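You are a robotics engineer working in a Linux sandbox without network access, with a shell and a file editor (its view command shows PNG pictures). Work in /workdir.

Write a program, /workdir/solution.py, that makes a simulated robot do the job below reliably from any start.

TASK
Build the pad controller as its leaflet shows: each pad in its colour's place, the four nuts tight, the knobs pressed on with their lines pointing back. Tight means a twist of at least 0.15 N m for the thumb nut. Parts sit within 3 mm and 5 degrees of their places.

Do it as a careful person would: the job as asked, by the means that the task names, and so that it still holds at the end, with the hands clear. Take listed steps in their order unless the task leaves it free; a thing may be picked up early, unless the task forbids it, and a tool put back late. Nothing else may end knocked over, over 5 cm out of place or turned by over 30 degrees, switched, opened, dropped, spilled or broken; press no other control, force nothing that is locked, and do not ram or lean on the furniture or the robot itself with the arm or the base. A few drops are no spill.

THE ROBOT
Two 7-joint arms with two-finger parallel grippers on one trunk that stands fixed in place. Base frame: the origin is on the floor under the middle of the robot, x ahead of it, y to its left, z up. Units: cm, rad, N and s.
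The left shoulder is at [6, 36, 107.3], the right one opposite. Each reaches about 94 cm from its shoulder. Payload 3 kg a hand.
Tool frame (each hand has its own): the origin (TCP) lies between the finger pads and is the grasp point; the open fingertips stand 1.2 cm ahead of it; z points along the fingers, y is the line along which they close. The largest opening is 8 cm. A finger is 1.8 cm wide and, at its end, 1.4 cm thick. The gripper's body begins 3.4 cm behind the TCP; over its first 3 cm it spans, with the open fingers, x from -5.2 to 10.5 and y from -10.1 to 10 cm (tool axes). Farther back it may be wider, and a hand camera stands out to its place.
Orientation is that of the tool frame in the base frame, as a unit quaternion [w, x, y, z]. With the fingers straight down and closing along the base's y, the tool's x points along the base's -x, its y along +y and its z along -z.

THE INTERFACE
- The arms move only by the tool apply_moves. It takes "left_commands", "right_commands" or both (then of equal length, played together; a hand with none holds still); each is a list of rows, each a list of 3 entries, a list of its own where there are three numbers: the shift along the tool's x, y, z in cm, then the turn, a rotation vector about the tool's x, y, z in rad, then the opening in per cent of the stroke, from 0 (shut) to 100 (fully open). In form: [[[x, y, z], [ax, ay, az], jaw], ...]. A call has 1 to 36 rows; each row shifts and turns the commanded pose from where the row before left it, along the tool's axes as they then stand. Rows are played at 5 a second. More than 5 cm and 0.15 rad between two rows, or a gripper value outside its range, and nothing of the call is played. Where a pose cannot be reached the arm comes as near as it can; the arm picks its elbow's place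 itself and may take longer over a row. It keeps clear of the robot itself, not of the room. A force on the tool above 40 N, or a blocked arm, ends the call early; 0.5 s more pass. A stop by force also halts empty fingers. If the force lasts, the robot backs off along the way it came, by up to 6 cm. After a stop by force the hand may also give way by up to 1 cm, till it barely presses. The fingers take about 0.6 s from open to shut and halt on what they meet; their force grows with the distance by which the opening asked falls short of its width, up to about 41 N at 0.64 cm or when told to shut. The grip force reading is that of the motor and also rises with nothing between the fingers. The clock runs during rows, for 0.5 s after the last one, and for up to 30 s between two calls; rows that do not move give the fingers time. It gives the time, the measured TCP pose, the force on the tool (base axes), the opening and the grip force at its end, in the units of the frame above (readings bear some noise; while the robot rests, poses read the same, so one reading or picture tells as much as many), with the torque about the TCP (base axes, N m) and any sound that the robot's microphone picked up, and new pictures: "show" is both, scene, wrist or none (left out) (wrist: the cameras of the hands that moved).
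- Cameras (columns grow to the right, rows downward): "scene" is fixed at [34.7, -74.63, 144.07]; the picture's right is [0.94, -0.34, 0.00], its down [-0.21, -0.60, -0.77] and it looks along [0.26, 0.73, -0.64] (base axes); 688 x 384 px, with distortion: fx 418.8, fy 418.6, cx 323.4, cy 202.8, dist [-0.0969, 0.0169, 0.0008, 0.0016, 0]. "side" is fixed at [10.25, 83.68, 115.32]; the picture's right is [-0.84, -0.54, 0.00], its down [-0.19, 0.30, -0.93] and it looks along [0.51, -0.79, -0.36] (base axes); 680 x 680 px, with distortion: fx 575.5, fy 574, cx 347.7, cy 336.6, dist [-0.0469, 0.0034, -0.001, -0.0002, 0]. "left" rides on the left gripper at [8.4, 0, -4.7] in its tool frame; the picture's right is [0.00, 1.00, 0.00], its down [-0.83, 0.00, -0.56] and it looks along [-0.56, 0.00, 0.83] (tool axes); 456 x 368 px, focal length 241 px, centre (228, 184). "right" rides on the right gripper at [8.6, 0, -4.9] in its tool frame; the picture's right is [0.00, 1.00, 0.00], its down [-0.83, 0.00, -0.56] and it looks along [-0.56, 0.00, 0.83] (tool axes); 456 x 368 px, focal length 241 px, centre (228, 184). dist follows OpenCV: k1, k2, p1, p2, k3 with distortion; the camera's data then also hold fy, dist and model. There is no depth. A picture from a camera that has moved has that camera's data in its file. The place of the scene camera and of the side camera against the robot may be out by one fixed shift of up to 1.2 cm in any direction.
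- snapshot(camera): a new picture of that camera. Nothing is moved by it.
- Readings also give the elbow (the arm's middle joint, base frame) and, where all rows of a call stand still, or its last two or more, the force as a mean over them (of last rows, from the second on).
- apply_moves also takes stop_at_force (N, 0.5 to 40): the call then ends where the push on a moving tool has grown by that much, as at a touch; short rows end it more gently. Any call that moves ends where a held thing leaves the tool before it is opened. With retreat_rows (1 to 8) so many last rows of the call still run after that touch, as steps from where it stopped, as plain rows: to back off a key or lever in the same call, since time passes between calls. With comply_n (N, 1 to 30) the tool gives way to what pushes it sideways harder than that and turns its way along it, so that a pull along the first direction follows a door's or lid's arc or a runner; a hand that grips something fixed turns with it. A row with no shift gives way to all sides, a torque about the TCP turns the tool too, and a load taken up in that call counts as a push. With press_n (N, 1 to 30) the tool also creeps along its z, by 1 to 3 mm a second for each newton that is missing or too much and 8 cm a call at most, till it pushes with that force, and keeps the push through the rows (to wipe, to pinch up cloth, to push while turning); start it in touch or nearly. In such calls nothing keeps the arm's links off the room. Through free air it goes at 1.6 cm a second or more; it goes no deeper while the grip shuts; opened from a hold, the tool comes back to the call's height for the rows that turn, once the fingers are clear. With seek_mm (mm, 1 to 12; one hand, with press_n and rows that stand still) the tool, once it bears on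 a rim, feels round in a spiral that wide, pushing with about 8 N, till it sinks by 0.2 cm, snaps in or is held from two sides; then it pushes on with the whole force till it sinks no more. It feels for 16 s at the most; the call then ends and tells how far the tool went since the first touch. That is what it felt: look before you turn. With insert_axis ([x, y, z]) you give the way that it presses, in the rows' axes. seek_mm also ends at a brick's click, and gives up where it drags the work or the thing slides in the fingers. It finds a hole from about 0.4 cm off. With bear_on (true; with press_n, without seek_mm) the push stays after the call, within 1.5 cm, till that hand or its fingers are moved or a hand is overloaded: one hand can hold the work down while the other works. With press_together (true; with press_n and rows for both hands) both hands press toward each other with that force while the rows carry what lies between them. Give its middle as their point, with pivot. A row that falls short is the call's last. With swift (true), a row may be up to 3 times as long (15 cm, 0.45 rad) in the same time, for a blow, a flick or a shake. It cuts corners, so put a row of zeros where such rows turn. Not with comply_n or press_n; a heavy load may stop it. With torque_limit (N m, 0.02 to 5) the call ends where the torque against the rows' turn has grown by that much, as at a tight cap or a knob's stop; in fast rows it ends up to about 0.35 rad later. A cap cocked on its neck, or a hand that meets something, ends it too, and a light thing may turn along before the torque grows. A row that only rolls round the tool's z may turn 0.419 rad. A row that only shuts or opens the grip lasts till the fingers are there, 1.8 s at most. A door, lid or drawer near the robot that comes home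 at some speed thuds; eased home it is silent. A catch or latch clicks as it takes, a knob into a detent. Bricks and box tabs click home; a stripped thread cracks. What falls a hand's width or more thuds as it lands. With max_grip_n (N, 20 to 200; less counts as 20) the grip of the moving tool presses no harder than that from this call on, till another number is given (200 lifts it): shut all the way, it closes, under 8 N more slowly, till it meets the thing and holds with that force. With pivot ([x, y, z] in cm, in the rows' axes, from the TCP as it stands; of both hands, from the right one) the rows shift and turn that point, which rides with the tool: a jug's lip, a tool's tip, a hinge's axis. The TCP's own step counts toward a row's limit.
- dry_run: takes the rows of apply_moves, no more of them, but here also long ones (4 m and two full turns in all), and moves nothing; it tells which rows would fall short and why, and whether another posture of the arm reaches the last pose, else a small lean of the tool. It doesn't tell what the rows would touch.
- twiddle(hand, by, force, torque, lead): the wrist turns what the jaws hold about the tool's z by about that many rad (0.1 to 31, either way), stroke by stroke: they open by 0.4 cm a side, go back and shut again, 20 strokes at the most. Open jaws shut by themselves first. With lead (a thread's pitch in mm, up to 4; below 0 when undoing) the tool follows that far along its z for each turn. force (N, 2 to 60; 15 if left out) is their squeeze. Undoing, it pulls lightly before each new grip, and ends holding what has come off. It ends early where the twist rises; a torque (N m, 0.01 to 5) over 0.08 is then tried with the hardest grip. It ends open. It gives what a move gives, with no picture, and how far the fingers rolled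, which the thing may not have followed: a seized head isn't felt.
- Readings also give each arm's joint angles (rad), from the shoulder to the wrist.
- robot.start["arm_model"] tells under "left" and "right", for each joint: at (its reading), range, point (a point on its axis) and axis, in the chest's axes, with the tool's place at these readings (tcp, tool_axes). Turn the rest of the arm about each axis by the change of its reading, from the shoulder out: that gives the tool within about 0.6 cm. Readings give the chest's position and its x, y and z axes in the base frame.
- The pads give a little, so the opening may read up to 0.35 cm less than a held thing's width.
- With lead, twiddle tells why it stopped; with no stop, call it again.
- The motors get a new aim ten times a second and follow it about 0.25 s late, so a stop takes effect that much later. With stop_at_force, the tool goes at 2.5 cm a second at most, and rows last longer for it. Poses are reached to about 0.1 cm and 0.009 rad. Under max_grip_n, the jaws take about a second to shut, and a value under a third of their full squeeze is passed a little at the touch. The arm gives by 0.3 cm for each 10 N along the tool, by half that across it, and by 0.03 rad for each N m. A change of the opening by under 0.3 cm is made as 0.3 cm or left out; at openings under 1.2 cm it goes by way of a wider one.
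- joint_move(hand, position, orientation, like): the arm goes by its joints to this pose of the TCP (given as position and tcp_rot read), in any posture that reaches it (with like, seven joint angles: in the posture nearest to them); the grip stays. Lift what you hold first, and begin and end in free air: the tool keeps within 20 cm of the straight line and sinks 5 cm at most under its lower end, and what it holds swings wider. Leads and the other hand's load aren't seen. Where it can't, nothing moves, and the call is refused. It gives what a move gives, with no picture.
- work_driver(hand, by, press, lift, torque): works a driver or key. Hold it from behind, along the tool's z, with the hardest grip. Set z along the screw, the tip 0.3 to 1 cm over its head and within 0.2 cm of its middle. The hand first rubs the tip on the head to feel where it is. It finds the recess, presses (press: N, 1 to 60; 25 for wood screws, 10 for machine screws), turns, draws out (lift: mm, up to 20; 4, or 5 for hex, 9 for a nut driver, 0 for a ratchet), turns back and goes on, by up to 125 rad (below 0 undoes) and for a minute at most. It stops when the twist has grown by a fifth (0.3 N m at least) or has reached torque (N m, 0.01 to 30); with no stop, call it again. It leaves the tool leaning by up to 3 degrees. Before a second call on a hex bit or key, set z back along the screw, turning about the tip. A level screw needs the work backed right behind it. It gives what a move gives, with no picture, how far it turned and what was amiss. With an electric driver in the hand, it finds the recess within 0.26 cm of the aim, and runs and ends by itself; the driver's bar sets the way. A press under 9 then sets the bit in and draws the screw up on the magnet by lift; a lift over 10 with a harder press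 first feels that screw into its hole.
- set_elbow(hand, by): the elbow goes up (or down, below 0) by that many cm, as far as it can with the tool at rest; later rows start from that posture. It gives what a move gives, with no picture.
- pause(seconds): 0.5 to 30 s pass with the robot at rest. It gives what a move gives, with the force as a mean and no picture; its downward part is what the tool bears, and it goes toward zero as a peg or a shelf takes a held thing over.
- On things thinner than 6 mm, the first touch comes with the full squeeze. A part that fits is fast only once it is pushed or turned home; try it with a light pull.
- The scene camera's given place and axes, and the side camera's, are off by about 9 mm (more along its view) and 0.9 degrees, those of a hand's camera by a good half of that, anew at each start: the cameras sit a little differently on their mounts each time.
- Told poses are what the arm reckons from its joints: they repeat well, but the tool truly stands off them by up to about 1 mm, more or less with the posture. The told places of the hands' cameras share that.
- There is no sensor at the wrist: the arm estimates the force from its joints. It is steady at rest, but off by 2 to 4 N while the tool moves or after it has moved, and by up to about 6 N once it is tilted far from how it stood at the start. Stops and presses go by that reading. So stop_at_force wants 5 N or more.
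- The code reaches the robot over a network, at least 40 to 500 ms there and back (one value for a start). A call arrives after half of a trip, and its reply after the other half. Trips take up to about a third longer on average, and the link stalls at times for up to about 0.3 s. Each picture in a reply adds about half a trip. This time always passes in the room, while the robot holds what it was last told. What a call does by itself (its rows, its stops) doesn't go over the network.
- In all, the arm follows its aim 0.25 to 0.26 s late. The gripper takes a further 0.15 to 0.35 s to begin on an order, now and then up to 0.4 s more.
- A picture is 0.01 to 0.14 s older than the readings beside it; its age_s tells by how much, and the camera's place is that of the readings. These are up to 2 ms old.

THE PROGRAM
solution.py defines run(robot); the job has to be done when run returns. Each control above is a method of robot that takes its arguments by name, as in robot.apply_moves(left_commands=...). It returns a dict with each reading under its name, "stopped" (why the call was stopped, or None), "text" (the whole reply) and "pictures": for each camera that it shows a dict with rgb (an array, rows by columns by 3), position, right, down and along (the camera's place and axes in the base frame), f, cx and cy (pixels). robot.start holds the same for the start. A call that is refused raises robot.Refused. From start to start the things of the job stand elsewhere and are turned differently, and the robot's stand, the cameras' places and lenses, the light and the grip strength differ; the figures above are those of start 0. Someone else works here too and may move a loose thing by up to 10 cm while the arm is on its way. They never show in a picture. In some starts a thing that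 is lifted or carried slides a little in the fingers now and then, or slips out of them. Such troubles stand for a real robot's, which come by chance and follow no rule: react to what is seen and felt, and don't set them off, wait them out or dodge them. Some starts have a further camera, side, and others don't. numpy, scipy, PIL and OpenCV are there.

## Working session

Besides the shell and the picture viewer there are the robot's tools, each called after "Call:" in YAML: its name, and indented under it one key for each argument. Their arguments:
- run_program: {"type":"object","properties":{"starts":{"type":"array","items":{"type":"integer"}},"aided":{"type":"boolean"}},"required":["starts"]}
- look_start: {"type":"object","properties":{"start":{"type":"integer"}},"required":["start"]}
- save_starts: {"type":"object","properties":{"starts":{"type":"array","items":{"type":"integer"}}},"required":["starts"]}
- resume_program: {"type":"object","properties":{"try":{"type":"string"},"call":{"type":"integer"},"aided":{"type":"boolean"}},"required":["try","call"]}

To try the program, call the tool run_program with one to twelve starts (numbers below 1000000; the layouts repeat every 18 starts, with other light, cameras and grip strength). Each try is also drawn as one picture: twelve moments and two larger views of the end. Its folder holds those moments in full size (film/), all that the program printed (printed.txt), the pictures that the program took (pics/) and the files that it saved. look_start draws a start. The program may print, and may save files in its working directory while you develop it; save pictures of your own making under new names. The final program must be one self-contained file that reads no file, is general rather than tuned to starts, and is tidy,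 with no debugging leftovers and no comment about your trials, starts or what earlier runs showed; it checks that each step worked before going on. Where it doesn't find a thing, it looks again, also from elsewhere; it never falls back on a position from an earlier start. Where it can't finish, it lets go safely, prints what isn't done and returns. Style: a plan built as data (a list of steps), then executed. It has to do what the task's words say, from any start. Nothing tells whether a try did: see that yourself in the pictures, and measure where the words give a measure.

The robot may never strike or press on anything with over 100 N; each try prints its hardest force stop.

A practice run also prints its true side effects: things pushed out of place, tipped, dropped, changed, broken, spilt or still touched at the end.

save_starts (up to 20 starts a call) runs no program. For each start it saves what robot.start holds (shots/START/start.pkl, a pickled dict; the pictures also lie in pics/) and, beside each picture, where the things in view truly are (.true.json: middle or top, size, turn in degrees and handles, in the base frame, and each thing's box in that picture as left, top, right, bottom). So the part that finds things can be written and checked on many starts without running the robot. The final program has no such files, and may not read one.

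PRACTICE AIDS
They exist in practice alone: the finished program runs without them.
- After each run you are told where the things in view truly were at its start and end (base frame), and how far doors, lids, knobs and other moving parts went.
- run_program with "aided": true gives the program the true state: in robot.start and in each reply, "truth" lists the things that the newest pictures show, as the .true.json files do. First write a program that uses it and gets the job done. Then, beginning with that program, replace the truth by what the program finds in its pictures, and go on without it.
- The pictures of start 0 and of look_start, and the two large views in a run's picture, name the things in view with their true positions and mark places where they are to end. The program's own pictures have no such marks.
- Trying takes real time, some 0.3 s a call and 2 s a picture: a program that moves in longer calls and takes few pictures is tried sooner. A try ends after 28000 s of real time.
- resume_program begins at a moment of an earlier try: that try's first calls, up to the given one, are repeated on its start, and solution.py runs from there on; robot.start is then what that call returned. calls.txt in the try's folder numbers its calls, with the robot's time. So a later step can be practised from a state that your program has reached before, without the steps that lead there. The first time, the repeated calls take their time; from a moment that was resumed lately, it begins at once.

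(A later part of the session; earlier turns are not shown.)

View /workdir/tmp/m1.png

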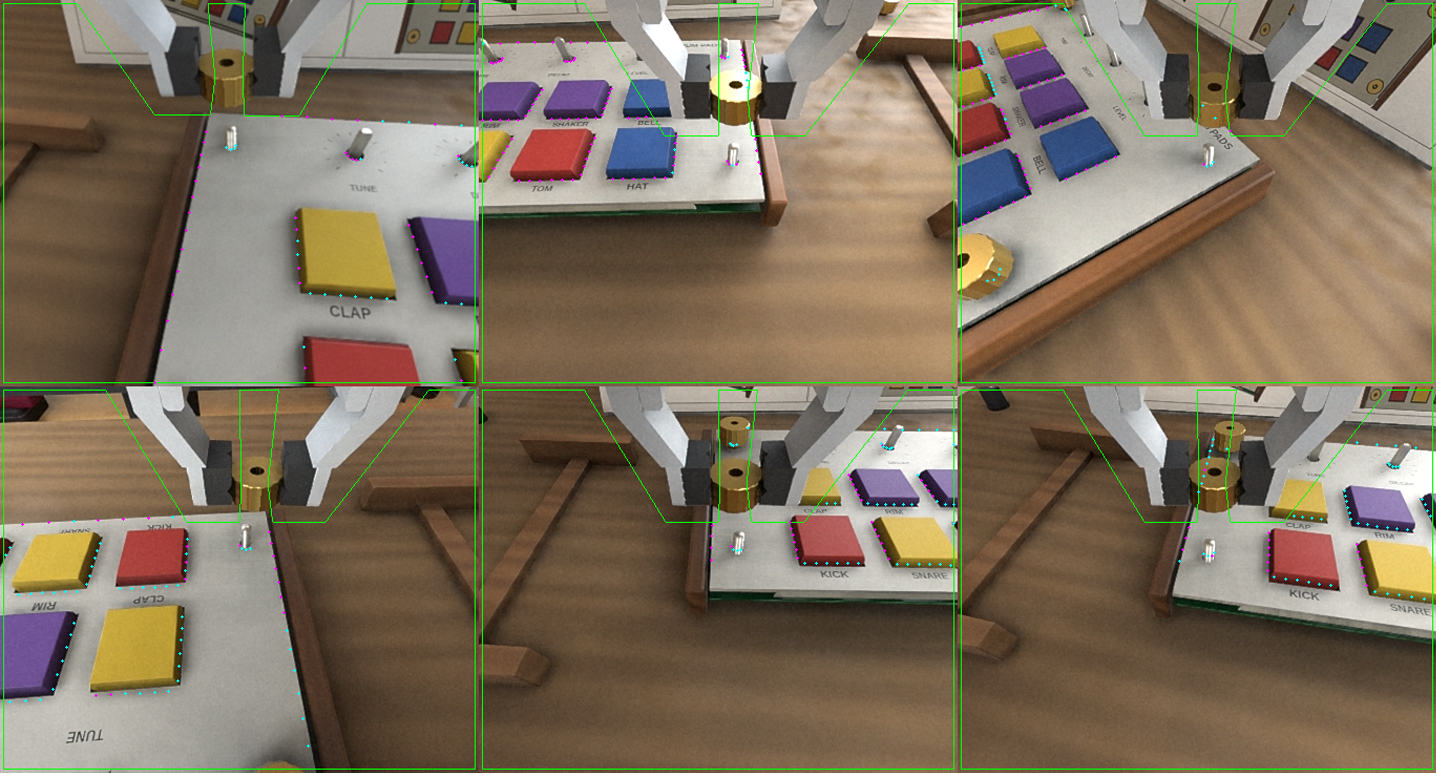

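```bash
cd /workdir; wc -l src/*.py; cat src/a_head.py src/b_picture.py
```

```text
  138 src/a_head.py
  304 src/b_picture.py
  154 src/c_hand.py
  163 src/d_sight.py
  135 src/e_scene.py
  227 src/f_moves.py
  411 src/g_job.py
 1532 total
"""Builds the pad controller: board, pads, face plate, thumb nuts and knobs.

Lengths are in cm, angles in rad. A pose is a 4 x 4 matrix. The kit's axes are those of someone who sits before the
controller: x to the right, y to the back, z up. Board and plate have their origin in the middle of their top face,
the base in the middle of its floor, small parts in the middle of their foot.
"""
from collections import Counter, namedtuple
from dataclasses import dataclass
from functools import cached_property, partial
from itertools import permutations, product

import cv2
import numpy as np
from scipy.spatial.transform import Rotation

# ---------------------------------------------------------------- the kit and the robot

SHEET = (12.4, 7.3)  # half sizes of board and plate
POCKETS = [((column - 1.5) * 4.4, -row * 4.4) for row in range(2) for column in range(4)]  # back row first
STUDS = [(-11.1, 5.0), (11.1, 5.0), (-11.1, -5.0), (11.1, -5.0)]
SHAFTS = [(-5.2, 4.9), (0.0, 4.9), (5.2, 4.9)]
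TRESTLE_HEIGHT, FLOOR_HEIGHT = 2.0, 1.6  # over the table
THICKNESS = {"board": 0.16, "plate": 0.2}
SEAT = {"board": 0.16, "plate": 1.1}  # of their top faces over the base's floor, once they are in place
GRID_HEIGHT = 0.3
BLOCKS = {  # what is solid: middle, half sizes and top
    "base": [((0, 0), (12.6, 6.0), 0), ((-13, 0), (0.45, 7.3), 1.05), ((13, 0), (0.45, 7.3), 1.05),
             *((stud, (0.4, 0.4), 2.3) for stud in STUDS)],
    "board": [((0, 0), SHEET, GRID_HEIGHT), *((shaft, (0.6, 0.6), 2.4) for shaft in SHAFTS)],
    "plate": [((0, 0), SHEET, 0)],
}
PADS = ("red", "yellow", "blue", "purple")

Kind = namedtuple("Kind", "radius height width areas")  # width: in the grip; areas: least and most seen from above
KINDS = {"nut": Kind(0.985, 1.5, 1.9, (1.2, 7.5)), "knob": Kind(1.05, 1.8, 1.87, (1.5, 7.5)),
         **dict.fromkeys(PADS, Kind(1.62, 1.5, 2.85, (3.5, 19)))}

TABLE = 74.0  # each hand's heights are corrected so that the table top lies here
TIP = 1.2  # of the fingers, ahead of the TCP
LENS_AXES = Rotation.from_euler("zy", [np.pi / 2, -0.5973]).as_matrix()  # right, down and along in the tool's axes


# ---------------------------------------------------------------- geometry

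def turn(vector):
    return cv2.Rodrigues(np.asarray(vector, float))[0]


def turn_vector(matrix):
    return Rotation.from_matrix(matrix).as_rotvec()


def pose_of(place, axes=None):
    pose = np.eye(4)
    pose[:3, 3] = place
    if axes is not None:
        pose[:3, :3] = axes
    return pose


def level_pose(x, y, z, yaw=0.0):
    return pose_of([x, y, z], turn([0, 0, yaw]))


def tool_pose(place, yaw=0.0, lean=0.0, lean_way=None):
    """Fingers down with the camera looking along yaw; the fingertips then lean out towards lean_way."""
    way = yaw if lean_way is None else lean_way
    tilt = turn(lean * np.array([np.sin(way), -np.cos(way), 0]))
    return pose_of(place, tilt @ turn([0, 0, yaw]) @ np.diag([-1.0, 1.0, -1.0]))


def moved(pose, shift):
    return pose_of(shift) @ pose


def nudged(pose, change):
    """The pose shifted and turned along its own axes."""
    return pose @ pose_of(change[:3], turn(change[3:6]))


def swung(pose, change):
    """The pose shifted along, and turned in its place about, the room's axes."""
    return pose_of(pose[:3, 3] + change[:3], turn(change[3:6]) @ pose[:3, :3])


def inverse(pose):
    return pose_of(-pose[:3, :3].T @ pose[:3, 3], pose[:3, :3].T)


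def carry(pose, points):
    return np.asarray(points, float) @ pose[:3, :3].T + pose[:3, 3]


def yaw_of(pose):
    return np.arctan2(-pose[0, 1], pose[1, 1])


def tilt_of(pose):
    return np.arctan2(np.hypot(pose[0, 2], pose[1, 2]), pose[2, 2])


def wrap(angle, period=2 * np.pi):
    return (angle + period / 2) % period - period / 2


def unit(vectors):
    return vectors / np.maximum(np.linalg.norm(vectors, axis=-1, keepdims=True), 1e-9)


def apart(a, b):
    """The level distance of two places."""
    return float(np.hypot(a[0] - b[0], a[1] - b[1]))


def around(count):
    return np.linspace(0, 2 * np.pi, count, endpoint=False)


def corners(*spans):
    return np.array(list(product(*spans)), float)


def box(middle, half, low, high):
    return corners(*((centre - size, centre + size) for centre, size in zip(middle, half)), (low, high))


def drum(*rings):
    """The corners of a round solid, given by radii and their heights."""
    return np.array([(radius * np.cos(angle), radius * np.sin(angle), z) for radius, z in rings for angle in around(24)])


BODIES = {  # the small parts as convex pieces
    "nut": [drum((0.985, 0.4), (0.985, 1.48)), drum((0.45, 0), (0.45, 0.4))], "knob": [drum((1.06, 0), (0.96, 1.78))],
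    **dict.fromkeys(PADS, [np.vstack([box((0, 0), (1.61, 1.61), 0, 0.1), box((0, 0), (1.4, 1.4), 1.4, 1.5)])]),
}
MOUNT = pose_of([8.6, 0, -4.9], LENS_AXES)  # where a hand's camera is meant to sit, in the tool's frame


# ---------------------------------------------------------------- pictures and edges

# Each colour as the logarithms of red to green and of blue to green; white and black differ in brightness alone.
CHROMAS = {"red": (2.17, -0.21), "yellow": (0.4, -2.28), "blue": (-0.93, 1.07), "purple": (0.74, 1.35),
           "green": (-1.79, -1.08), "brass": (0.38, -1.2), "wood": (0.47, -0.6), "teal": (-1.6, 0.1),
           "orange": (1.25, -1.6), "white": (0.03, -0.05)}
COLOURS = [*CHROMAS, "black"]


@dataclass
class Lens:
    """What is learnt of a hand's camera: how it sits off its told place, and its white balance."""
    error: np.ndarray
    gains: np.ndarray


class Picture:
    def __init__(self, data, lens, place, opening):
        axes = Rotation.from_matrix(np.stack([data["right"], data["down"], data["along"]], axis=1)).as_matrix()
        self.lens, self.tool, self.opening = lens, pose_of(place, axes @ MOUNT[:3, :3].T), opening
        self.focal, self.middle = data["f"], np.array([data["cx"], data["cy"]])
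        self.raw = (data["rgb"].astype(np.float32) / 255) ** 2.2
        self.tones = {}

    @property
    def light(self):
        return self.raw * self.lens.gains.astype(np.float32)

    @property
    def told(self):
        return self.tool @ MOUNT

    @property
    def eye(self):
        return nudged(self.told, self.lens.error)

    def toned(self, tone):
        if tone not in self.tones:
            self.tones[tone] = tone(cv2.GaussianBlur(self.light, (0, 0), 0.5))
        return self.tones[tone]

    @cached_property
    def labels(self):
        logs = np.log(cv2.GaussianBlur(self.light, (0, 0), 0.8) + 0.002)
        chroma = logs[..., [0, 2]] - logs[..., 1:2]
        labels = np.argmin([((chroma - centre) ** 2).sum(axis=-1) for centre in np.float32([*CHROMAS.values()])], 0)
        wood = logs[labels == COLOURS.index("wood"), 1]
        dark = logs[..., 1] < (np.percentile(wood, 35) if len(wood) else -2.8) + 0.7
        return np.where(dark & (labels == COLOURS.index("white")), COLOURS.index("black"), labels)

    def shows(self, *colours):
        return np.isin(self.labels, [COLOURS.index(colour) for colour in colours])

    def cover(self, solids):
        """Where convex solids, each given by its corners, show in the picture."""
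        mask = np.zeros(self.raw.shape[:2], np.uint8)
        for solid in solids:
            if carry(inverse(self.eye), solid)[:, 2].min() > 0.5:
                cv2.fillConvexPoly(mask, cv2.convexHull(self.project(solid).astype(np.int32)), 1)
        return mask > 0

    @cached_property
    def woodwork(self):
        """Where wooden things show; they are redder than the table."""
        hue = np.log(cv2.GaussianBlur(self.light, (0, 0), 2.5) + 0.002) @ np.float32([1, -1.7, 0.7])
        wood = self.shows("wood") & (self.raw[..., 0] < 0.65)
        return opened(wood & (hue > (np.median(hue[wood]) if wood.any() else 0) + 0.075), 7)

    def project(self, points, eye=None):
        seen = carry(inverse(self.eye if eye is None else eye), points)
        return self.middle + self.focal * seen[..., :2] / np.maximum(seen[..., 2:], 0.1)

    def on_level(self, pixels, z):
        rays = np.insert((np.asarray(pixels, float) - self.middle) / self.focal, 2, 1.0, axis=-1) @ self.eye[:3, :3].T
        return self.eye[:3, 3] + rays * (z - self.eye[2, 3]) / np.minimum(rays[..., 2:], -1e-3)

    def free(self, hidden=()):
        """1 where neither the gripper nor one of the hidden solids shows."""
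        solids = list(hidden)
        for side in (-1, 1):
            inner = self.opening / 2 - 0.15
            tip = corners((-1.1, 1.1), (side * inner, side * (inner + 1.75)), (-0.9, TIP + 0.15))
            root = corners((-1.4, 1.4), (side * inner, side * (inner + 3.1)), (-3.6,))
            solids.append(carry(self.tool, np.vstack([tip, root])))
        return cv2.erode(np.uint8(~self.cover(solids)), np.ones((7, 7), np.uint8), borderValue=0)


def white_balance(pictures):
    """The gains that make the gripper's fingers grey."""
    whites = []
    for picture in pictures:
        fingers = picture.raw[cv2.erode(1 - picture.free(), np.ones((15, 15), np.uint8), borderValue=0) > 0]
        whites.append(np.median(fingers[fingers.mean(axis=1) > np.percentile(fingers.mean(axis=1), 60)], axis=0))
    white = np.median(whites, axis=0)
    return white[1] / white


def opened(mask, size):
    """The mask without what is thinner than size."""
    return cv2.morphologyEx(np.uint8(mask), cv2.MORPH_OPEN, np.ones((size, size), np.uint8)) > 0


def grown(mask, size):
    return cv2.dilate(np.uint8(mask), np.ones((size, size), np.uint8)) > 0


def sample(image, pixels):
    """The image at the given pixels (rows x columns x 2); 0 outside it."""
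    pixels = np.clip(pixels - 0.5, -9, 9999).astype(np.float32)
    return cv2.remap(image, pixels[..., 0], pixels[..., 1], cv2.INTER_LINEAR)


# An edge sample is a row: its point, its direction, the radius of a rod whose flank it is (else 0), the normal of a
# wall that must face away from the camera (else 0), and the mix of red, green and blue that is higher on its left.
BRIGHT = np.array([1, 1, 1]) / 3
GREEN = np.array([-1.0, 1.0, 0.0])
BLUE = np.array([0.0, 0.0, 1.0])
WARM = np.array([1.0, 0.0, -1.0])


def samples(points, along, mix, radius=0.0, wall=0.0):
    rows = np.zeros((len(points), 13))
    rows[:, :3], rows[:, 3:6], rows[:, 6], rows[:, 7:10], rows[:, 10:] = points, along, radius, wall, mix
    return rows


def line(start, end, count, mix, wall=0, radius=0.0):
    """A straight edge; wall is 1 where a wall falls away on its right and -1 where one does on its left."""
    start, end = np.array(start, float), np.array(end, float)
    along = unit(end - start)
    points = start + np.linspace(0.1, 0.9, count)[:, None] * (end - start)
    return samples(points, along, mix, radius, wall * np.cross(along, [0, 0, 1]))


def square(middle, half, z, count, mix, wall=0):
    ends = [(middle[0] + a * half[0], middle[1] + b * half[1], z) for a, b in ((-1, -1), (1, -1), (1, 1), (-1, 1))]
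    return np.vstack([line(ends[k], ends[(k + 1) % 4], count, mix, wall) for k in range(4)])


def circle(middle, radius, z, count, mix, wall=0):
    angles = around(count)
    out = np.stack([np.cos(angles), np.sin(angles), np.zeros(count)], axis=1)
    return samples([*middle, z] + radius * out, np.cross([0, 0, 1], out), mix, 0.0, wall * out)


def rod(middle, radius, low, high, count, mix):
    ends = (*middle, low), (*middle, high)
    return np.vstack([line(*ends, count, mix, radius=radius), line(*ends[::-1], count, mix, radius=radius)])


def outline(pieces, mix, pose, picture):
    """The edge that convex pieces at this pose have against their background in the picture."""
    shadows = [np.float32(picture.project(carry(pose, piece))) for piece in pieces]
    rows = []
    for piece, shadow in zip(pieces, shadows):
        ring = piece[cv2.convexHull(shadow, clockwise=True, returnPoints=False)[:, 0]]
        steps = np.roll(ring, -1, axis=0) - ring
        ends = np.cumsum(np.linalg.norm(steps, axis=1))
        ways = np.arange(0.1, ends[-1], 0.22)
        sides = np.searchsorted(ends, ways)
        along = unit(steps[sides])
        points = (ring + steps)[sides] - (ends[sides] - ways)[:, None] * along
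        others = [cv2.convexHull(other) for other in shadows if other is not shadow]
        shown = [all(cv2.pointPolygonTest(other, tuple(pixel), False) < 0 for other in others)
                 for pixel in picture.project(carry(pose, points))]
        rows.append(samples(points, along, mix)[shown])
    return np.vstack(rows)


def edge_pixels(shape, pose, picture, eye):
    points, along = carry(pose, shape[:, :3]), shape[:, 3:6] @ pose[:3, :3].T
    points = points + shape[:, 6:7] * unit(np.cross(along, eye[:3, 3] - points))
    return picture.project(points, eye), points, along


Found = namedtuple("Found", "pixels normals seen good")


def search_edges(shape, pose, picture, light, free, span):
    """Looks across each edge sample, span pixels either way, for the nearest strong step."""
    eye = picture.eye
    pixels, points, along = edge_pixels(shape, pose, picture, eye)
    tangents = unit(picture.project(points + 0.01 * along) - pixels)
    normals = np.stack([tangents[:, 1], -tangents[:, 0]], axis=1)
    steps = np.arange(-span - 1, span + 1.01, 0.25)
    spots = pixels[:, None] + steps[:, None] * normals[:, None]
    profile = sum(sample(light, spots + side * tangents[:, None]) for side in (-0.8, 0, 0.8))
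    level = profile.mean(axis=(1, 2)) + 0.01
    profile = np.einsum("nsc,nc->ns", profile, shape[:, 10:])
    rise, steps = profile[:, 4:] - profile[:, :-4], steps[2:-2]
    rise, steps = (rise[:, :-2] + rise[:, 1:-1] + rise[:, 2:]) / 3, steps[1:-1]
    peaks = (rise[:, 1:-1] >= rise[:, :-2]) & (rise[:, 1:-1] > rise[:, 2:])
    best = 1 + np.argmax(peaks * rise[:, 1:-1] * np.exp(-0.4 * (steps[1:-1] / span) ** 2), axis=1)
    rows = np.arange(len(shape))
    before, top, after = (rise[rows, best + k] for k in (-1, 0, 1))
    offset = steps[best] + 0.125 * (before - after) / np.minimum(before - 2 * top + after, -1e-9)
    facing = np.einsum("nc,nc->n", shape[:, 7:10] @ pose[:3, :3].T, eye[:3, 3] - points)
    seen = (sample(free, pixels[:, None])[:, 0] > 0) & (facing <= 0)
    good = seen & peaks[rows, best - 1] & (top > 0.06 * level)
    return Found(pixels + np.clip(offset, -span, span)[:, None] * normals, normals, seen, good)


def hues(light):
    """A picture without its shading."""
    return light / (light.mean(axis=-1, keepdims=True) + 0.002)


def softened(light):
    """A picture in which dark things have edges as clear as bright ones."""
    return light ** 0.45


def dimmed(light):
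    """A picture in which glints count for little."""
    return light ** 0.2


Fit = namedtuple("Fit", "pose share count")  # share: of the edge samples in view, those that lie on an edge
LEVEL, UPRIGHT, ANY = (0, 1, 5), (0, 1, 2, 5), (0, 1, 2, 3, 4, 5)


def fit(shape, pose, pictures, freedoms=LEVEL, spans=(6, 3, 2, 1.5), hidden=(), calibrate=False, tone=np.asarray):
    """Moves the pose till the shape lies on the pictures' edges; with calibrate, the camera on its mount too.

    The shape is a table of edge samples, or a function that gives one for a pose and a picture.
    """
    count = len(freedoms)
    images = [(picture.toned(tone), picture.free(hidden)) for picture in pictures]
    stiffness = np.array([0.2, 0.2, 0.2, 10, 10, 10])[list(freedoms)]
    if calibrate:
        stiffness = np.r_[stiffness, 1, 1, 1, 30, 30, 30]

    def state(values):
        change = np.zeros(6)
        change[list(freedoms)] = values[:count]
        return swung(pose, change), values[count:] if calibrate else 0

    def misses(values):
        place, drift = state(values)
        return np.concatenate([
            ((edge_pixels(edges, place, picture, nudged(picture.told, picture.lens.error + drift))[0] - found.pixels)
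             * found.normals).sum(axis=1)[found.good] for edges, picture, found in zip(shapes, pictures, finds)])

    for span in spans:
        shapes = [shape(pose, picture) if callable(shape) else shape for picture in pictures]
        finds = [search_edges(edges, pose, picture, *image, span)
                 for edges, picture, image in zip(shapes, pictures, images)]
        values = np.zeros(len(stiffness))
        miss = misses(values)
        if len(miss) < 8:
            return Fit(pose, 0.0, 0)
        slopes = np.stack([(misses(1e-4 * row) - miss) / 1e-4 for row in np.eye(len(values))], axis=1)
        for scale in np.geomspace(span, max(0.3, span / 6), 8):
            weighed = slopes / (1 + ((miss + slopes @ values) / scale) ** 2)[:, None]
            values = -np.linalg.solve(weighed.T @ slopes + np.diag(stiffness ** 2), weighed.T @ miss)
        hits = int((abs(misses(values)) < 0.9).sum())
        pose, drift = state(values)
        pictures[0].lens.error = pictures[0].lens.error + drift
    return Fit(pose, hits / sum(found.seen.sum() for found in finds), hits)


def board_shape():
    edges = [square((0, 0), SHEET, 0, 16, GREEN, 1), square((0, -2.2), (9.22, 4.82), GRID_HEIGHT, 12, BRIGHT, 1)]
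    edges += [square(pocket, (1.78, 1.78), GRID_HEIGHT, 6, -BRIGHT, -1) for pocket in POCKETS]
    return np.vstack(edges + [circle(stud, 0.4, 0, 12, -GREEN, -1) for stud in STUDS])


def plate_shape():
    edges = [square((0, 0), SHEET, 0, 16, BRIGHT, 1)]
    edges += [square(pocket, (1.575, 1.575), 0, 6, -BLUE, -1) for pocket in POCKETS]
    edges += [circle(shaft, 0.4, 0, 12, -BRIGHT, -1) for shaft in SHAFTS]
    return np.vstack(edges + [circle(stud, 0.275, 0, 8, -BRIGHT, -1) for stud in STUDS])


def slab_shape():
    rims = [(a, b, z, wall) for a, b in (((-10, -6), (10, -6)), ((12.6, -5), (12.6, 5)))
            for z, wall in ((0, 1), (-0.6 if a[1] == b[1] else 1.05, -1))]
    return np.vstack([line((k * a[0], k * a[1], z), (k * b[0], k * b[1], z), 14, -WARM, wall)
                      for a, b, z, wall in rims for k in (-1, 1)])


def stud_shape(low, high):
    return np.vstack([rod(stud, 0.28, low, high, 6, BLUE) for stud in STUDS])


SHAPES = {"base": slab_shape(), "board": board_shape(), "plate": plate_shape()}

Looks = namedtuple("Looks", "tone mix top foot")  # of a small part; top and foot: the edges on those faces
LOOKS = {
    "nut": Looks(softened, (0, 2, -2.4), [circle((0, 0), 0.255, 1.48, 12, -BRIGHT), circle((0, 0), 0.985, 1.48, 24, BRIGHT, -1)],
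                 [circle((0, 0), 0.255, 0, 12, BRIGHT), circle((0, 0), 0.985, 0.4, 24, -BRIGHT, -1)]),
    "knob": Looks(softened, -BRIGHT, [line((0.095, 0.2, 1.84), (0.095, 0.95, 1.84), 6, BRIGHT),
                                      line((-0.095, 0.95, 1.84), (-0.095, 0.2, 1.84), 6, BRIGHT)], []),
    "red": Looks(softened, (2, -2.8, 0), [], []), "yellow": Looks(softened, (-0.8, 2, -1.25), [], []),
    "blue": Looks(dimmed, (-1.8, 0, 2), [], []), "purple": Looks(dimmed, (0, -1.9, 2), [], []),
}


def part_shape(name, pose, picture):
    looks, rise = LOOKS[name], unit(carry(inverse(pose), picture.eye[:3, 3]) - [0, 0, 1])[2]
    marks = looks.top if rise > 0.3 else looks.foot if rise < -0.3 else []
    return np.vstack([outline(BODIES[name], looks.mix, pose, picture), *marks])
```

```bash
cd /workdir; cat src/c_hand.py src/d_sight.py
```

```text
# ---------------------------------------------------------------- the hands

class Trouble(Exception):
    """A step has gone wrong."""


Load = namedtuple("Load", "name pose width")  # what a hand holds: its pose in the tool's frame, and the grip's width


class Hand:
    def __init__(self, robot, name):
        self.robot, self.name = robot, name
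        self.side = 1 if name == "left" else -1
        self.shoulder = np.array(robot.start["chest position"]) + [6, 36 * self.side, 0]
        self.home = tool_pose([35, 53 * self.side, TABLE + 31])
        self.lens, self.rise, self.load = Lens(np.zeros(6), np.ones(3)), 0.0, None
        self.missed = []  # poses that the arm has failed to reach
        self.read(robot.start)
        self.aim, self.jaw = self.pose, 8.0

    def read(self, reply):
        axes = Rotation.from_quat(np.roll(reply[f"{self.name}_tcp_rot"], -1)).as_matrix()
        self.pose = pose_of(np.add(reply[f"{self.name}_position"], [0, 0, self.rise]), axes)
        self.width, self.force = reply[f"{self.name}_width"], np.array(reply[f"{self.name}_wrist_force"])
        self.reply = reply

    def has_dropped(self):
        return self.load is not None and self.width < self.load.width - 0.45

    def easy_yaw(self, place):
        """The yaw at which the wrist is in the middle of its range."""
        return np.arctan2(place[1] - self.shoulder[1], place[0] - self.shoulder[0]) - 0.785 * self.side

    def split(self, pose):
        """A tool pose as place, tilt and yaw, the yaw counted through the wrist's range."""
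        axis = np.cross([0, 0, -1], pose[:3, 2])
        tilt = unit(axis) * np.arctan2(np.linalg.norm(axis), -pose[2, 2])
        easy = self.easy_yaw(pose[:3, 3])
        return np.r_[pose[:3, 3], tilt, easy + wrap(yaw_of(turn(-tilt) @ pose[:3, :3]) - easy)]

    def between(self, start, end, share):
        now = (1 - share) * self.split(start) + share * self.split(end)
        return pose_of(now[:3], turn(now[3:6]) @ tool_pose(now[:3], now[6])[:3, :3])

    def strain(self, pose):
        """By how many cm a pose lies beyond the arm's easy reach."""
        wrist = pose[:3, 3] - 21.5 * pose[:3, 2] - self.shoulder
        stretch = np.linalg.norm(wrist - 8.8 * unit(wrist - (wrist @ pose[:3, 2]) * pose[:3, 2]))
        twist = abs(self.split(pose)[6] - self.easy_yaw(pose[:3, 3]))
        failures = sum(abs(pose - other)[:3, 3].max() < 4 and abs(pose - other)[:3, :3].max() < 0.3 for other in self.missed)
        return max(0.0, stretch - 68.7, 25 - stretch, 20 * (twist - 2.65), -self.side * wrist[1] - 63) + 0.1 * failures

    def reaches(self, place, spare=0.0):
        """Whether the fingers can take something at this place from straight above."""
        out = np.r_[spare * unit(np.subtract(place[:2], self.shoulder[:2])), 1.7]
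        return self.strain(tool_pose(np.add(place, out), self.easy_yaw(place))) == 0

    def way(self, poses, step):
        """The poses of the rows that lead from the aim through the given poses."""
        for start, end in zip([self.aim, *poses], poses):
            span = self.split(end) - self.split(start)
            count = int(max(np.linalg.norm(span[:3]) / step, (np.linalg.norm(span[3:6]) + abs(span[6])) / 0.14)) + 1
            yield from (self.between(start, end, (row + 1) / count) for row in range(count))

    def rows(self, poses, step):
        way = [self.aim, *self.way(poses, step)]
        changes = [inverse(before) @ after for before, after in zip(way, way[1:])]
        return [[change[:3, 3].tolist(), turn_vector(change[:3, :3]).tolist(), self.jaw / 0.08] for change in changes]

    def play(self, *poses, step=4.5, rest=0, **options):
        """Moves the aim through the poses in straight lines; False where the move was stopped or fell short."""
        rows = self.rows([*poses] + [poses[-1]] * rest, step)
        for first in range(0, len(rows), 36):
            self.read(self.robot.apply_moves(**{f"{self.name}_commands": rows[first:first + 36]}, **options))
            if self.reply["stopped"]:
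                break
        miss = self.miss(poses[-1])
        arrived = not self.reply["stopped"] and np.linalg.norm(miss[:3]) < 1.4 and np.linalg.norm(miss[3:]) < 0.06
        self.aim = poses[-1] if arrived else self.pose
        if self.has_dropped():
            raise Trouble(f"the {self.load.name} has slipped out of the fingers")
        return arrived

    def go(self, *poses, step=4.5, rest=1, **options):
        """A move through free air. What the tool misses at its end is made up for in the next move."""
        if not self.play(*poses, step=step, rest=rest, **options):
            self.missed.append(poses[-1])
            raise Trouble(f"the {self.name} hand didn't get where it was sent")
        miss = 0.6 * self.miss(self.aim)
        self.aim = pose_of(self.aim[:3, 3] - miss[:3], turn(-miss[3:]) @ self.aim[:3, :3])

    def miss(self, pose):
        return np.r_[pose[:3, 3] - self.pose[:3, 3], turn_vector(pose[:3, :3] @ self.pose[:3, :3].T)]

    def settle(self, pose, near=0.035, step=1.0):
        """Goes to the pose and makes up for the joints' friction."""
        for _ in range(5):
            miss = self.miss(pose)
            if np.linalg.norm(miss[:2]) < near and abs(miss[2]) < 0.08 and abs(miss[3:]).max() < 0.0035:
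                break
            self.go(pose, step=step)

    def lower(self, goal, stride=0.25, lag=0.15):
        """Feels its way straight down to the goal; returns the height over it at which the tool comes to rest."""
        while self.aim[2, 3] > goal[2, 3] + 0.01:
            aside = 0.4 * self.miss(goal)[:2]
            if not self.play(moved(self.aim, [*aside, -min(stride, self.aim[2, 3] - goal[2, 3])]), step=0.3, rest=1):
                break
            if self.pose[2, 3] - self.aim[2, 3] > lag:
                break
        return self.pose[2, 3] - goal[2, 3]

    def wiggle(self, goal, radius, twist):
        """Circles round the goal's place under a light push, so that a hole finds its pin."""
        middle = moved(goal, [0, 0, self.pose[2, 3] - 0.22 - goal[2, 3]])
        swings = np.sin(np.linspace(0, np.pi, 30)) ** 0.5
        self.play(*(swung(middle, size * np.r_[radius * np.cos(angle), radius * np.sin(angle), 0, 0, 0,
                                               twist * np.sin(1.6 * angle)])
                    for size, angle in zip(swings, 0.7 * np.arange(30))), rest=1)

    def ease_off(self):
        self.play(moved(self.aim, [0, 0, self.pose[2, 3] - self.aim[2, 3]]))

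    def set_jaw(self, opening, **options):
        self.jaw = float(np.clip(opening, 0, 8))
        self.play(self.aim, **options)

    def release(self, opening):
        """Opens the fingers and draws them back."""
        self.load = None
        self.set_jaw(opening)
        self.play(nudged(self.aim, [0, 0, -0.8, 0, 0, 0]), step=0.4)
        self.go(nudged(self.aim, [0, 0, -3.2, 0, 0, 0]), step=1.5)

    def picture(self):
        self.play(self.aim, show="wrist")
        return Picture(self.reply["pictures"][self.name], self.lens, self.pose[:3, 3], self.width)


def view_pose(target, distance, yaw, lean):
    """The tool pose at which the camera looks at the target."""
    axes = tool_pose(target, yaw, lean)[:3, :3]
    return pose_of(target - axes @ (distance * LENS_AXES[:, 2] + MOUNT[:3, 3]), axes)


def move_together(hands, shift, step):
    """Shifts both hands alike."""
    rows = {f"{hand.name}_commands": hand.rows([moved(hand.aim, shift)] * 2, step) for hand in hands}
    reply = hands[0].robot.apply_moves(**rows)
    for hand in hands:
        hand.read(reply)
        hand.aim = hand.pose if reply["stopped"] else moved(hand.aim, shift)


# ---------------------------------------------------------------- finding things

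class Chart:
    """A level grid."""

    def __init__(self, low, high, step):
        self.low, self.step = np.array(low[:2], float), step
        self.places = np.stack(np.meshgrid(*(np.arange(low[k], high[k], step) for k in range(2)), indexing="ij"), -1)

    def pixels(self, picture, z):
        return picture.project(np.insert(self.places, 2, z, axis=-1))

    def cells(self, places):
        return (np.asarray(places)[..., :2] - self.low) / self.step

    def read(self, values, places):
        cells = np.clip(self.cells(places).round().astype(int), 0, np.array(values.shape) - 1)
        return values[cells[..., 0], cells[..., 1]]

    def outline(self, places):
        mask = np.zeros(self.places.shape[:2], np.uint8)
        cv2.fillConvexPoly(mask, cv2.convexHull(self.cells(places)[:, ::-1].round().astype(np.int32)), 1)
        return mask > 0

    def clearance(self, taken):
        return self.step * cv2.distanceTransform(np.uint8(~taken), cv2.DIST_L2, cv2.DIST_MASK_PRECISE)


BENCH = Chart((20, -85), (115, 85), 0.25)

# A stencil is a colour and rectangles (middle, half sizes, weight) that have it (above 0) or lack it, painted in turn.
STENCILS = {
    "board": ("green", [((0, 0), (13.9, 8.8), -1), ((0, 0), SHEET, 1), ((0, -2.2), (9.2, 4.8), -0.3)]),
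    "plate": ("white", [((0, 0), (13.9, 8.8), -1), ((0, 0), SHEET, 1), *((p, (1.6, 1.6), -1) for p in POCKETS)]),
    "base": ("black", [((0, 0), (14.1, 7.5), -1), ((0, 0), (12.6, 6.0), 1)]),
}


def match_stencil(name, pictures, z):
    """The level pose at which the stencil fits the pictures best, and how well (1 at the most)."""
    colour, rectangles = STENCILS[name]
    votes = views = 0
    for picture in pictures:
        pixels, free = BENCH.pixels(picture, z), picture.free().astype(np.float32)
        votes = votes + sample(free * np.where(picture.shows(colour), 1, -1).astype(np.float32), pixels)
        views = views + sample(free, pixels)
    evidence = votes / np.maximum(views, 1)
    patch, best = Chart((-17, -17), (17.1, 17.1), BENCH.step).places, (-1, None)
    for yaw in np.radians(np.arange(0, 360, 3)):
        own, stencil = patch @ turn([0, 0, yaw])[:2, :2], np.zeros(patch.shape[:2], np.float32)
        for middle, half, weight in rectangles:
            stencil[(abs(own - middle) < half).all(axis=-1)] = weight
        scores = cv2.filter2D(evidence, -1, stencil, borderType=cv2.BORDER_CONSTANT) / abs(stencil).sum()
        if scores.max() > best[0]:
            best = scores.max(), level_pose(*BENCH.places.reshape(-1, 2)[scores.argmax()], z, yaw)
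    return best[1], best[0]


def facing_front(base, pictures):
    """The base's pose, turned so that the longer of the two labels on its floor lies at the back."""
    ends = corners(np.r_[-4.6:-2.8:0.2, 2.8:4.6:0.2], np.r_[3.1:4.2:0.2], (0,))
    lead = 0
    for picture in pictures:
        back, front = (picture.project(carry(base, ends * [1, side, 1]))[None] for side in (1, -1))
        if sample(picture.free(), np.r_[back, front]).all():
            lead += np.log(sample(picture.light, back).mean() / sample(picture.light, front).mean())
    return base @ level_pose(0, 0, 0, 0 if lead > 0 else np.pi)


def leaflet_orders(picture, base):
    """The colour orders, back row first, of the drawings of eight pads that the picture shows."""
    colours, pixels = [], []
    for colour in PADS:
        _, _, sizes, middles = cv2.connectedComponentsWithStats(np.uint8(picture.shows(colour)) * picture.free())
        pixels += [middle for middle, size in zip(middles[1:], sizes[1:, cv2.CC_STAT_AREA]) if size >= 4]
        colours += [colour] * (len(pixels) - len(colours))
    places = carry(inverse(base), picture.on_level(np.reshape(pixels, (-1, 2)), base[2, 3] + 4))[:, :2]
    for first in places:
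        for across, down in permutations([step for step in places - first if 0 < np.linalg.norm(step) < 4.5], 2):
            pitch = np.linalg.norm(across)
            if across[0] < 0.9 * pitch or -down[1] < abs(down[0]):
                continue
            chosen = []
            for start in (first, first + down):
                for column in range(4):
                    misses = np.linalg.norm(places - (places[chosen[-1]] + across if column else start), axis=1)
                    chosen.append(misses.argmin() if misses.min() < 0.3 * pitch else -1)
            if min(chosen) >= 0:
                yield tuple(colours[index] for index in chosen)


@dataclass(eq=False)
class Part:
    """A nut, a knob or a pad, which goes by its colour."""
    name: str
    pose: np.ndarray
    doubts: int = 0  # above 0, it may lie askew or be something else

    @property
    def place(self):
        return carry(self.pose, [0, 0, KINDS[self.name].height / 2])

    @property
    def upright(self):
        return tilt_of(self.pose) < 0.2

    def is_near(self, other, distance):
        return self.name == other.name and apart(self.place, other.place) < distance

    def solid(self, margin=0.0):
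        points = np.vstack(BODIES[self.name])
        return carry(self.pose, points + margin * 1.4 * unit(points - points.mean(axis=0)))


def part_masks(picture):
    """For each kind of part, where its colour shows."""
    green = cv2.GaussianBlur(picture.light[..., 1], (0, 0), 0.8)
    glints = green > 2.0 * (cv2.medianBlur(np.uint8(200 * np.sqrt(green.clip(0, 1.6))), 61) / 200) ** 2
    golden = picture.shows("brass", "yellow")
    masks = {name: picture.shows(name) for name in PADS}
    masks.update(yellow=golden, nut=golden | glints & picture.shows("white", "wood"), knob=picture.shows("black"))
    return {name: opened(mask, 3) if name in PADS else ~opened(~opened(mask, 3), 7) for name, mask in masks.items()}


def lined_up(pose, pictures):
    """A knob's pose, turned about its axis to suit the white line on its top."""
    spins, radii = around(120)[:, None], np.linspace(0.3, 0.85, 8)
    points = carry(pose, np.stack([-radii * np.sin(spins), radii * np.cos(spins), 1.84 + 0 * radii * spins], axis=-1))
    brightness = sum(max(0, carry(inverse(pose), picture.eye[:3, 3])[2])
                     * sample(picture.toned(softened), picture.project(points)).mean(axis=(1, 2)) for picture in pictures)
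    return nudged(pose, [0, 0, 0, 0, 0, spins[brightness.argmax(), 0]])


def fit_part(part, pictures, spans=(6, 4, 3, 2, 1.5), freedoms=LEVEL):
    shape, pose, tone = partial(part_shape, part.name), part.pose, LOOKS[part.name].tone
    if part.name == "knob":
        body = partial(outline, BODIES["knob"], -BRIGHT)
        pose, spans = lined_up(fit(body, pose, pictures, freedoms, spans, tone=tone).pose, pictures), (2, 1.5)
    return fit(shape, pose, pictures, freedoms, spans, tone=tone)


def fit_any_way(part, pictures, ground):
    """Finds how a part lies on or over the ground's height, from pictures that show it from several sides."""
    def merit(found):
        sunk = ground - Part(part.name, found.pose).solid()[:, 2].min()
        return found.count * (2 - 1 / max(found.share, 0.1)) + 4 * (tilt_of(found.pose) < 0.2) - 300 * max(0, sunk - 0.15)

    spots = part.place + corners(*[np.arange(-3, 3.1, 0.25)] * 3)
    votes = sum(sample(np.uint8(part_masks(picture)[part.name]) * picture.free(), picture.project(spots)[None])[0]
                for picture in pictures)
    inside = spots[(votes == votes.max()) & (spots[:, 2] > TABLE)]
    if votes.max() < 2 or not len(inside):
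        return Fit(part.pose, 0.0, 0)
    middle = inside[np.linalg.norm(inside - np.median(inside, axis=0), axis=1).argmin()]
    middle = inside[np.linalg.norm(inside - middle, axis=1) < 2 * KINDS[part.name].radius].mean(axis=0)
    lies = [(tilt, yaw) for tilt in (0.64, np.pi / 2, np.pi - 0.64) for yaw in around(8)]
    lies += [(tilt, yaw) for tilt in (0, np.pi) for yaw in (0, 0.52, 1.05)]
    starts = [level_pose(*middle, yaw) @ pose_of([0, 0, 0], turn([tilt, 0, 0]))
              @ pose_of([0, 0, -KINDS[part.name].height / 2]) for tilt, yaw in lies]
    fits = [fit_part(Part(part.name, start), pictures, (6, 5, 4, 3, 2, 1.5), ANY) for start in starts]
    return max(fits, key=merit)
```

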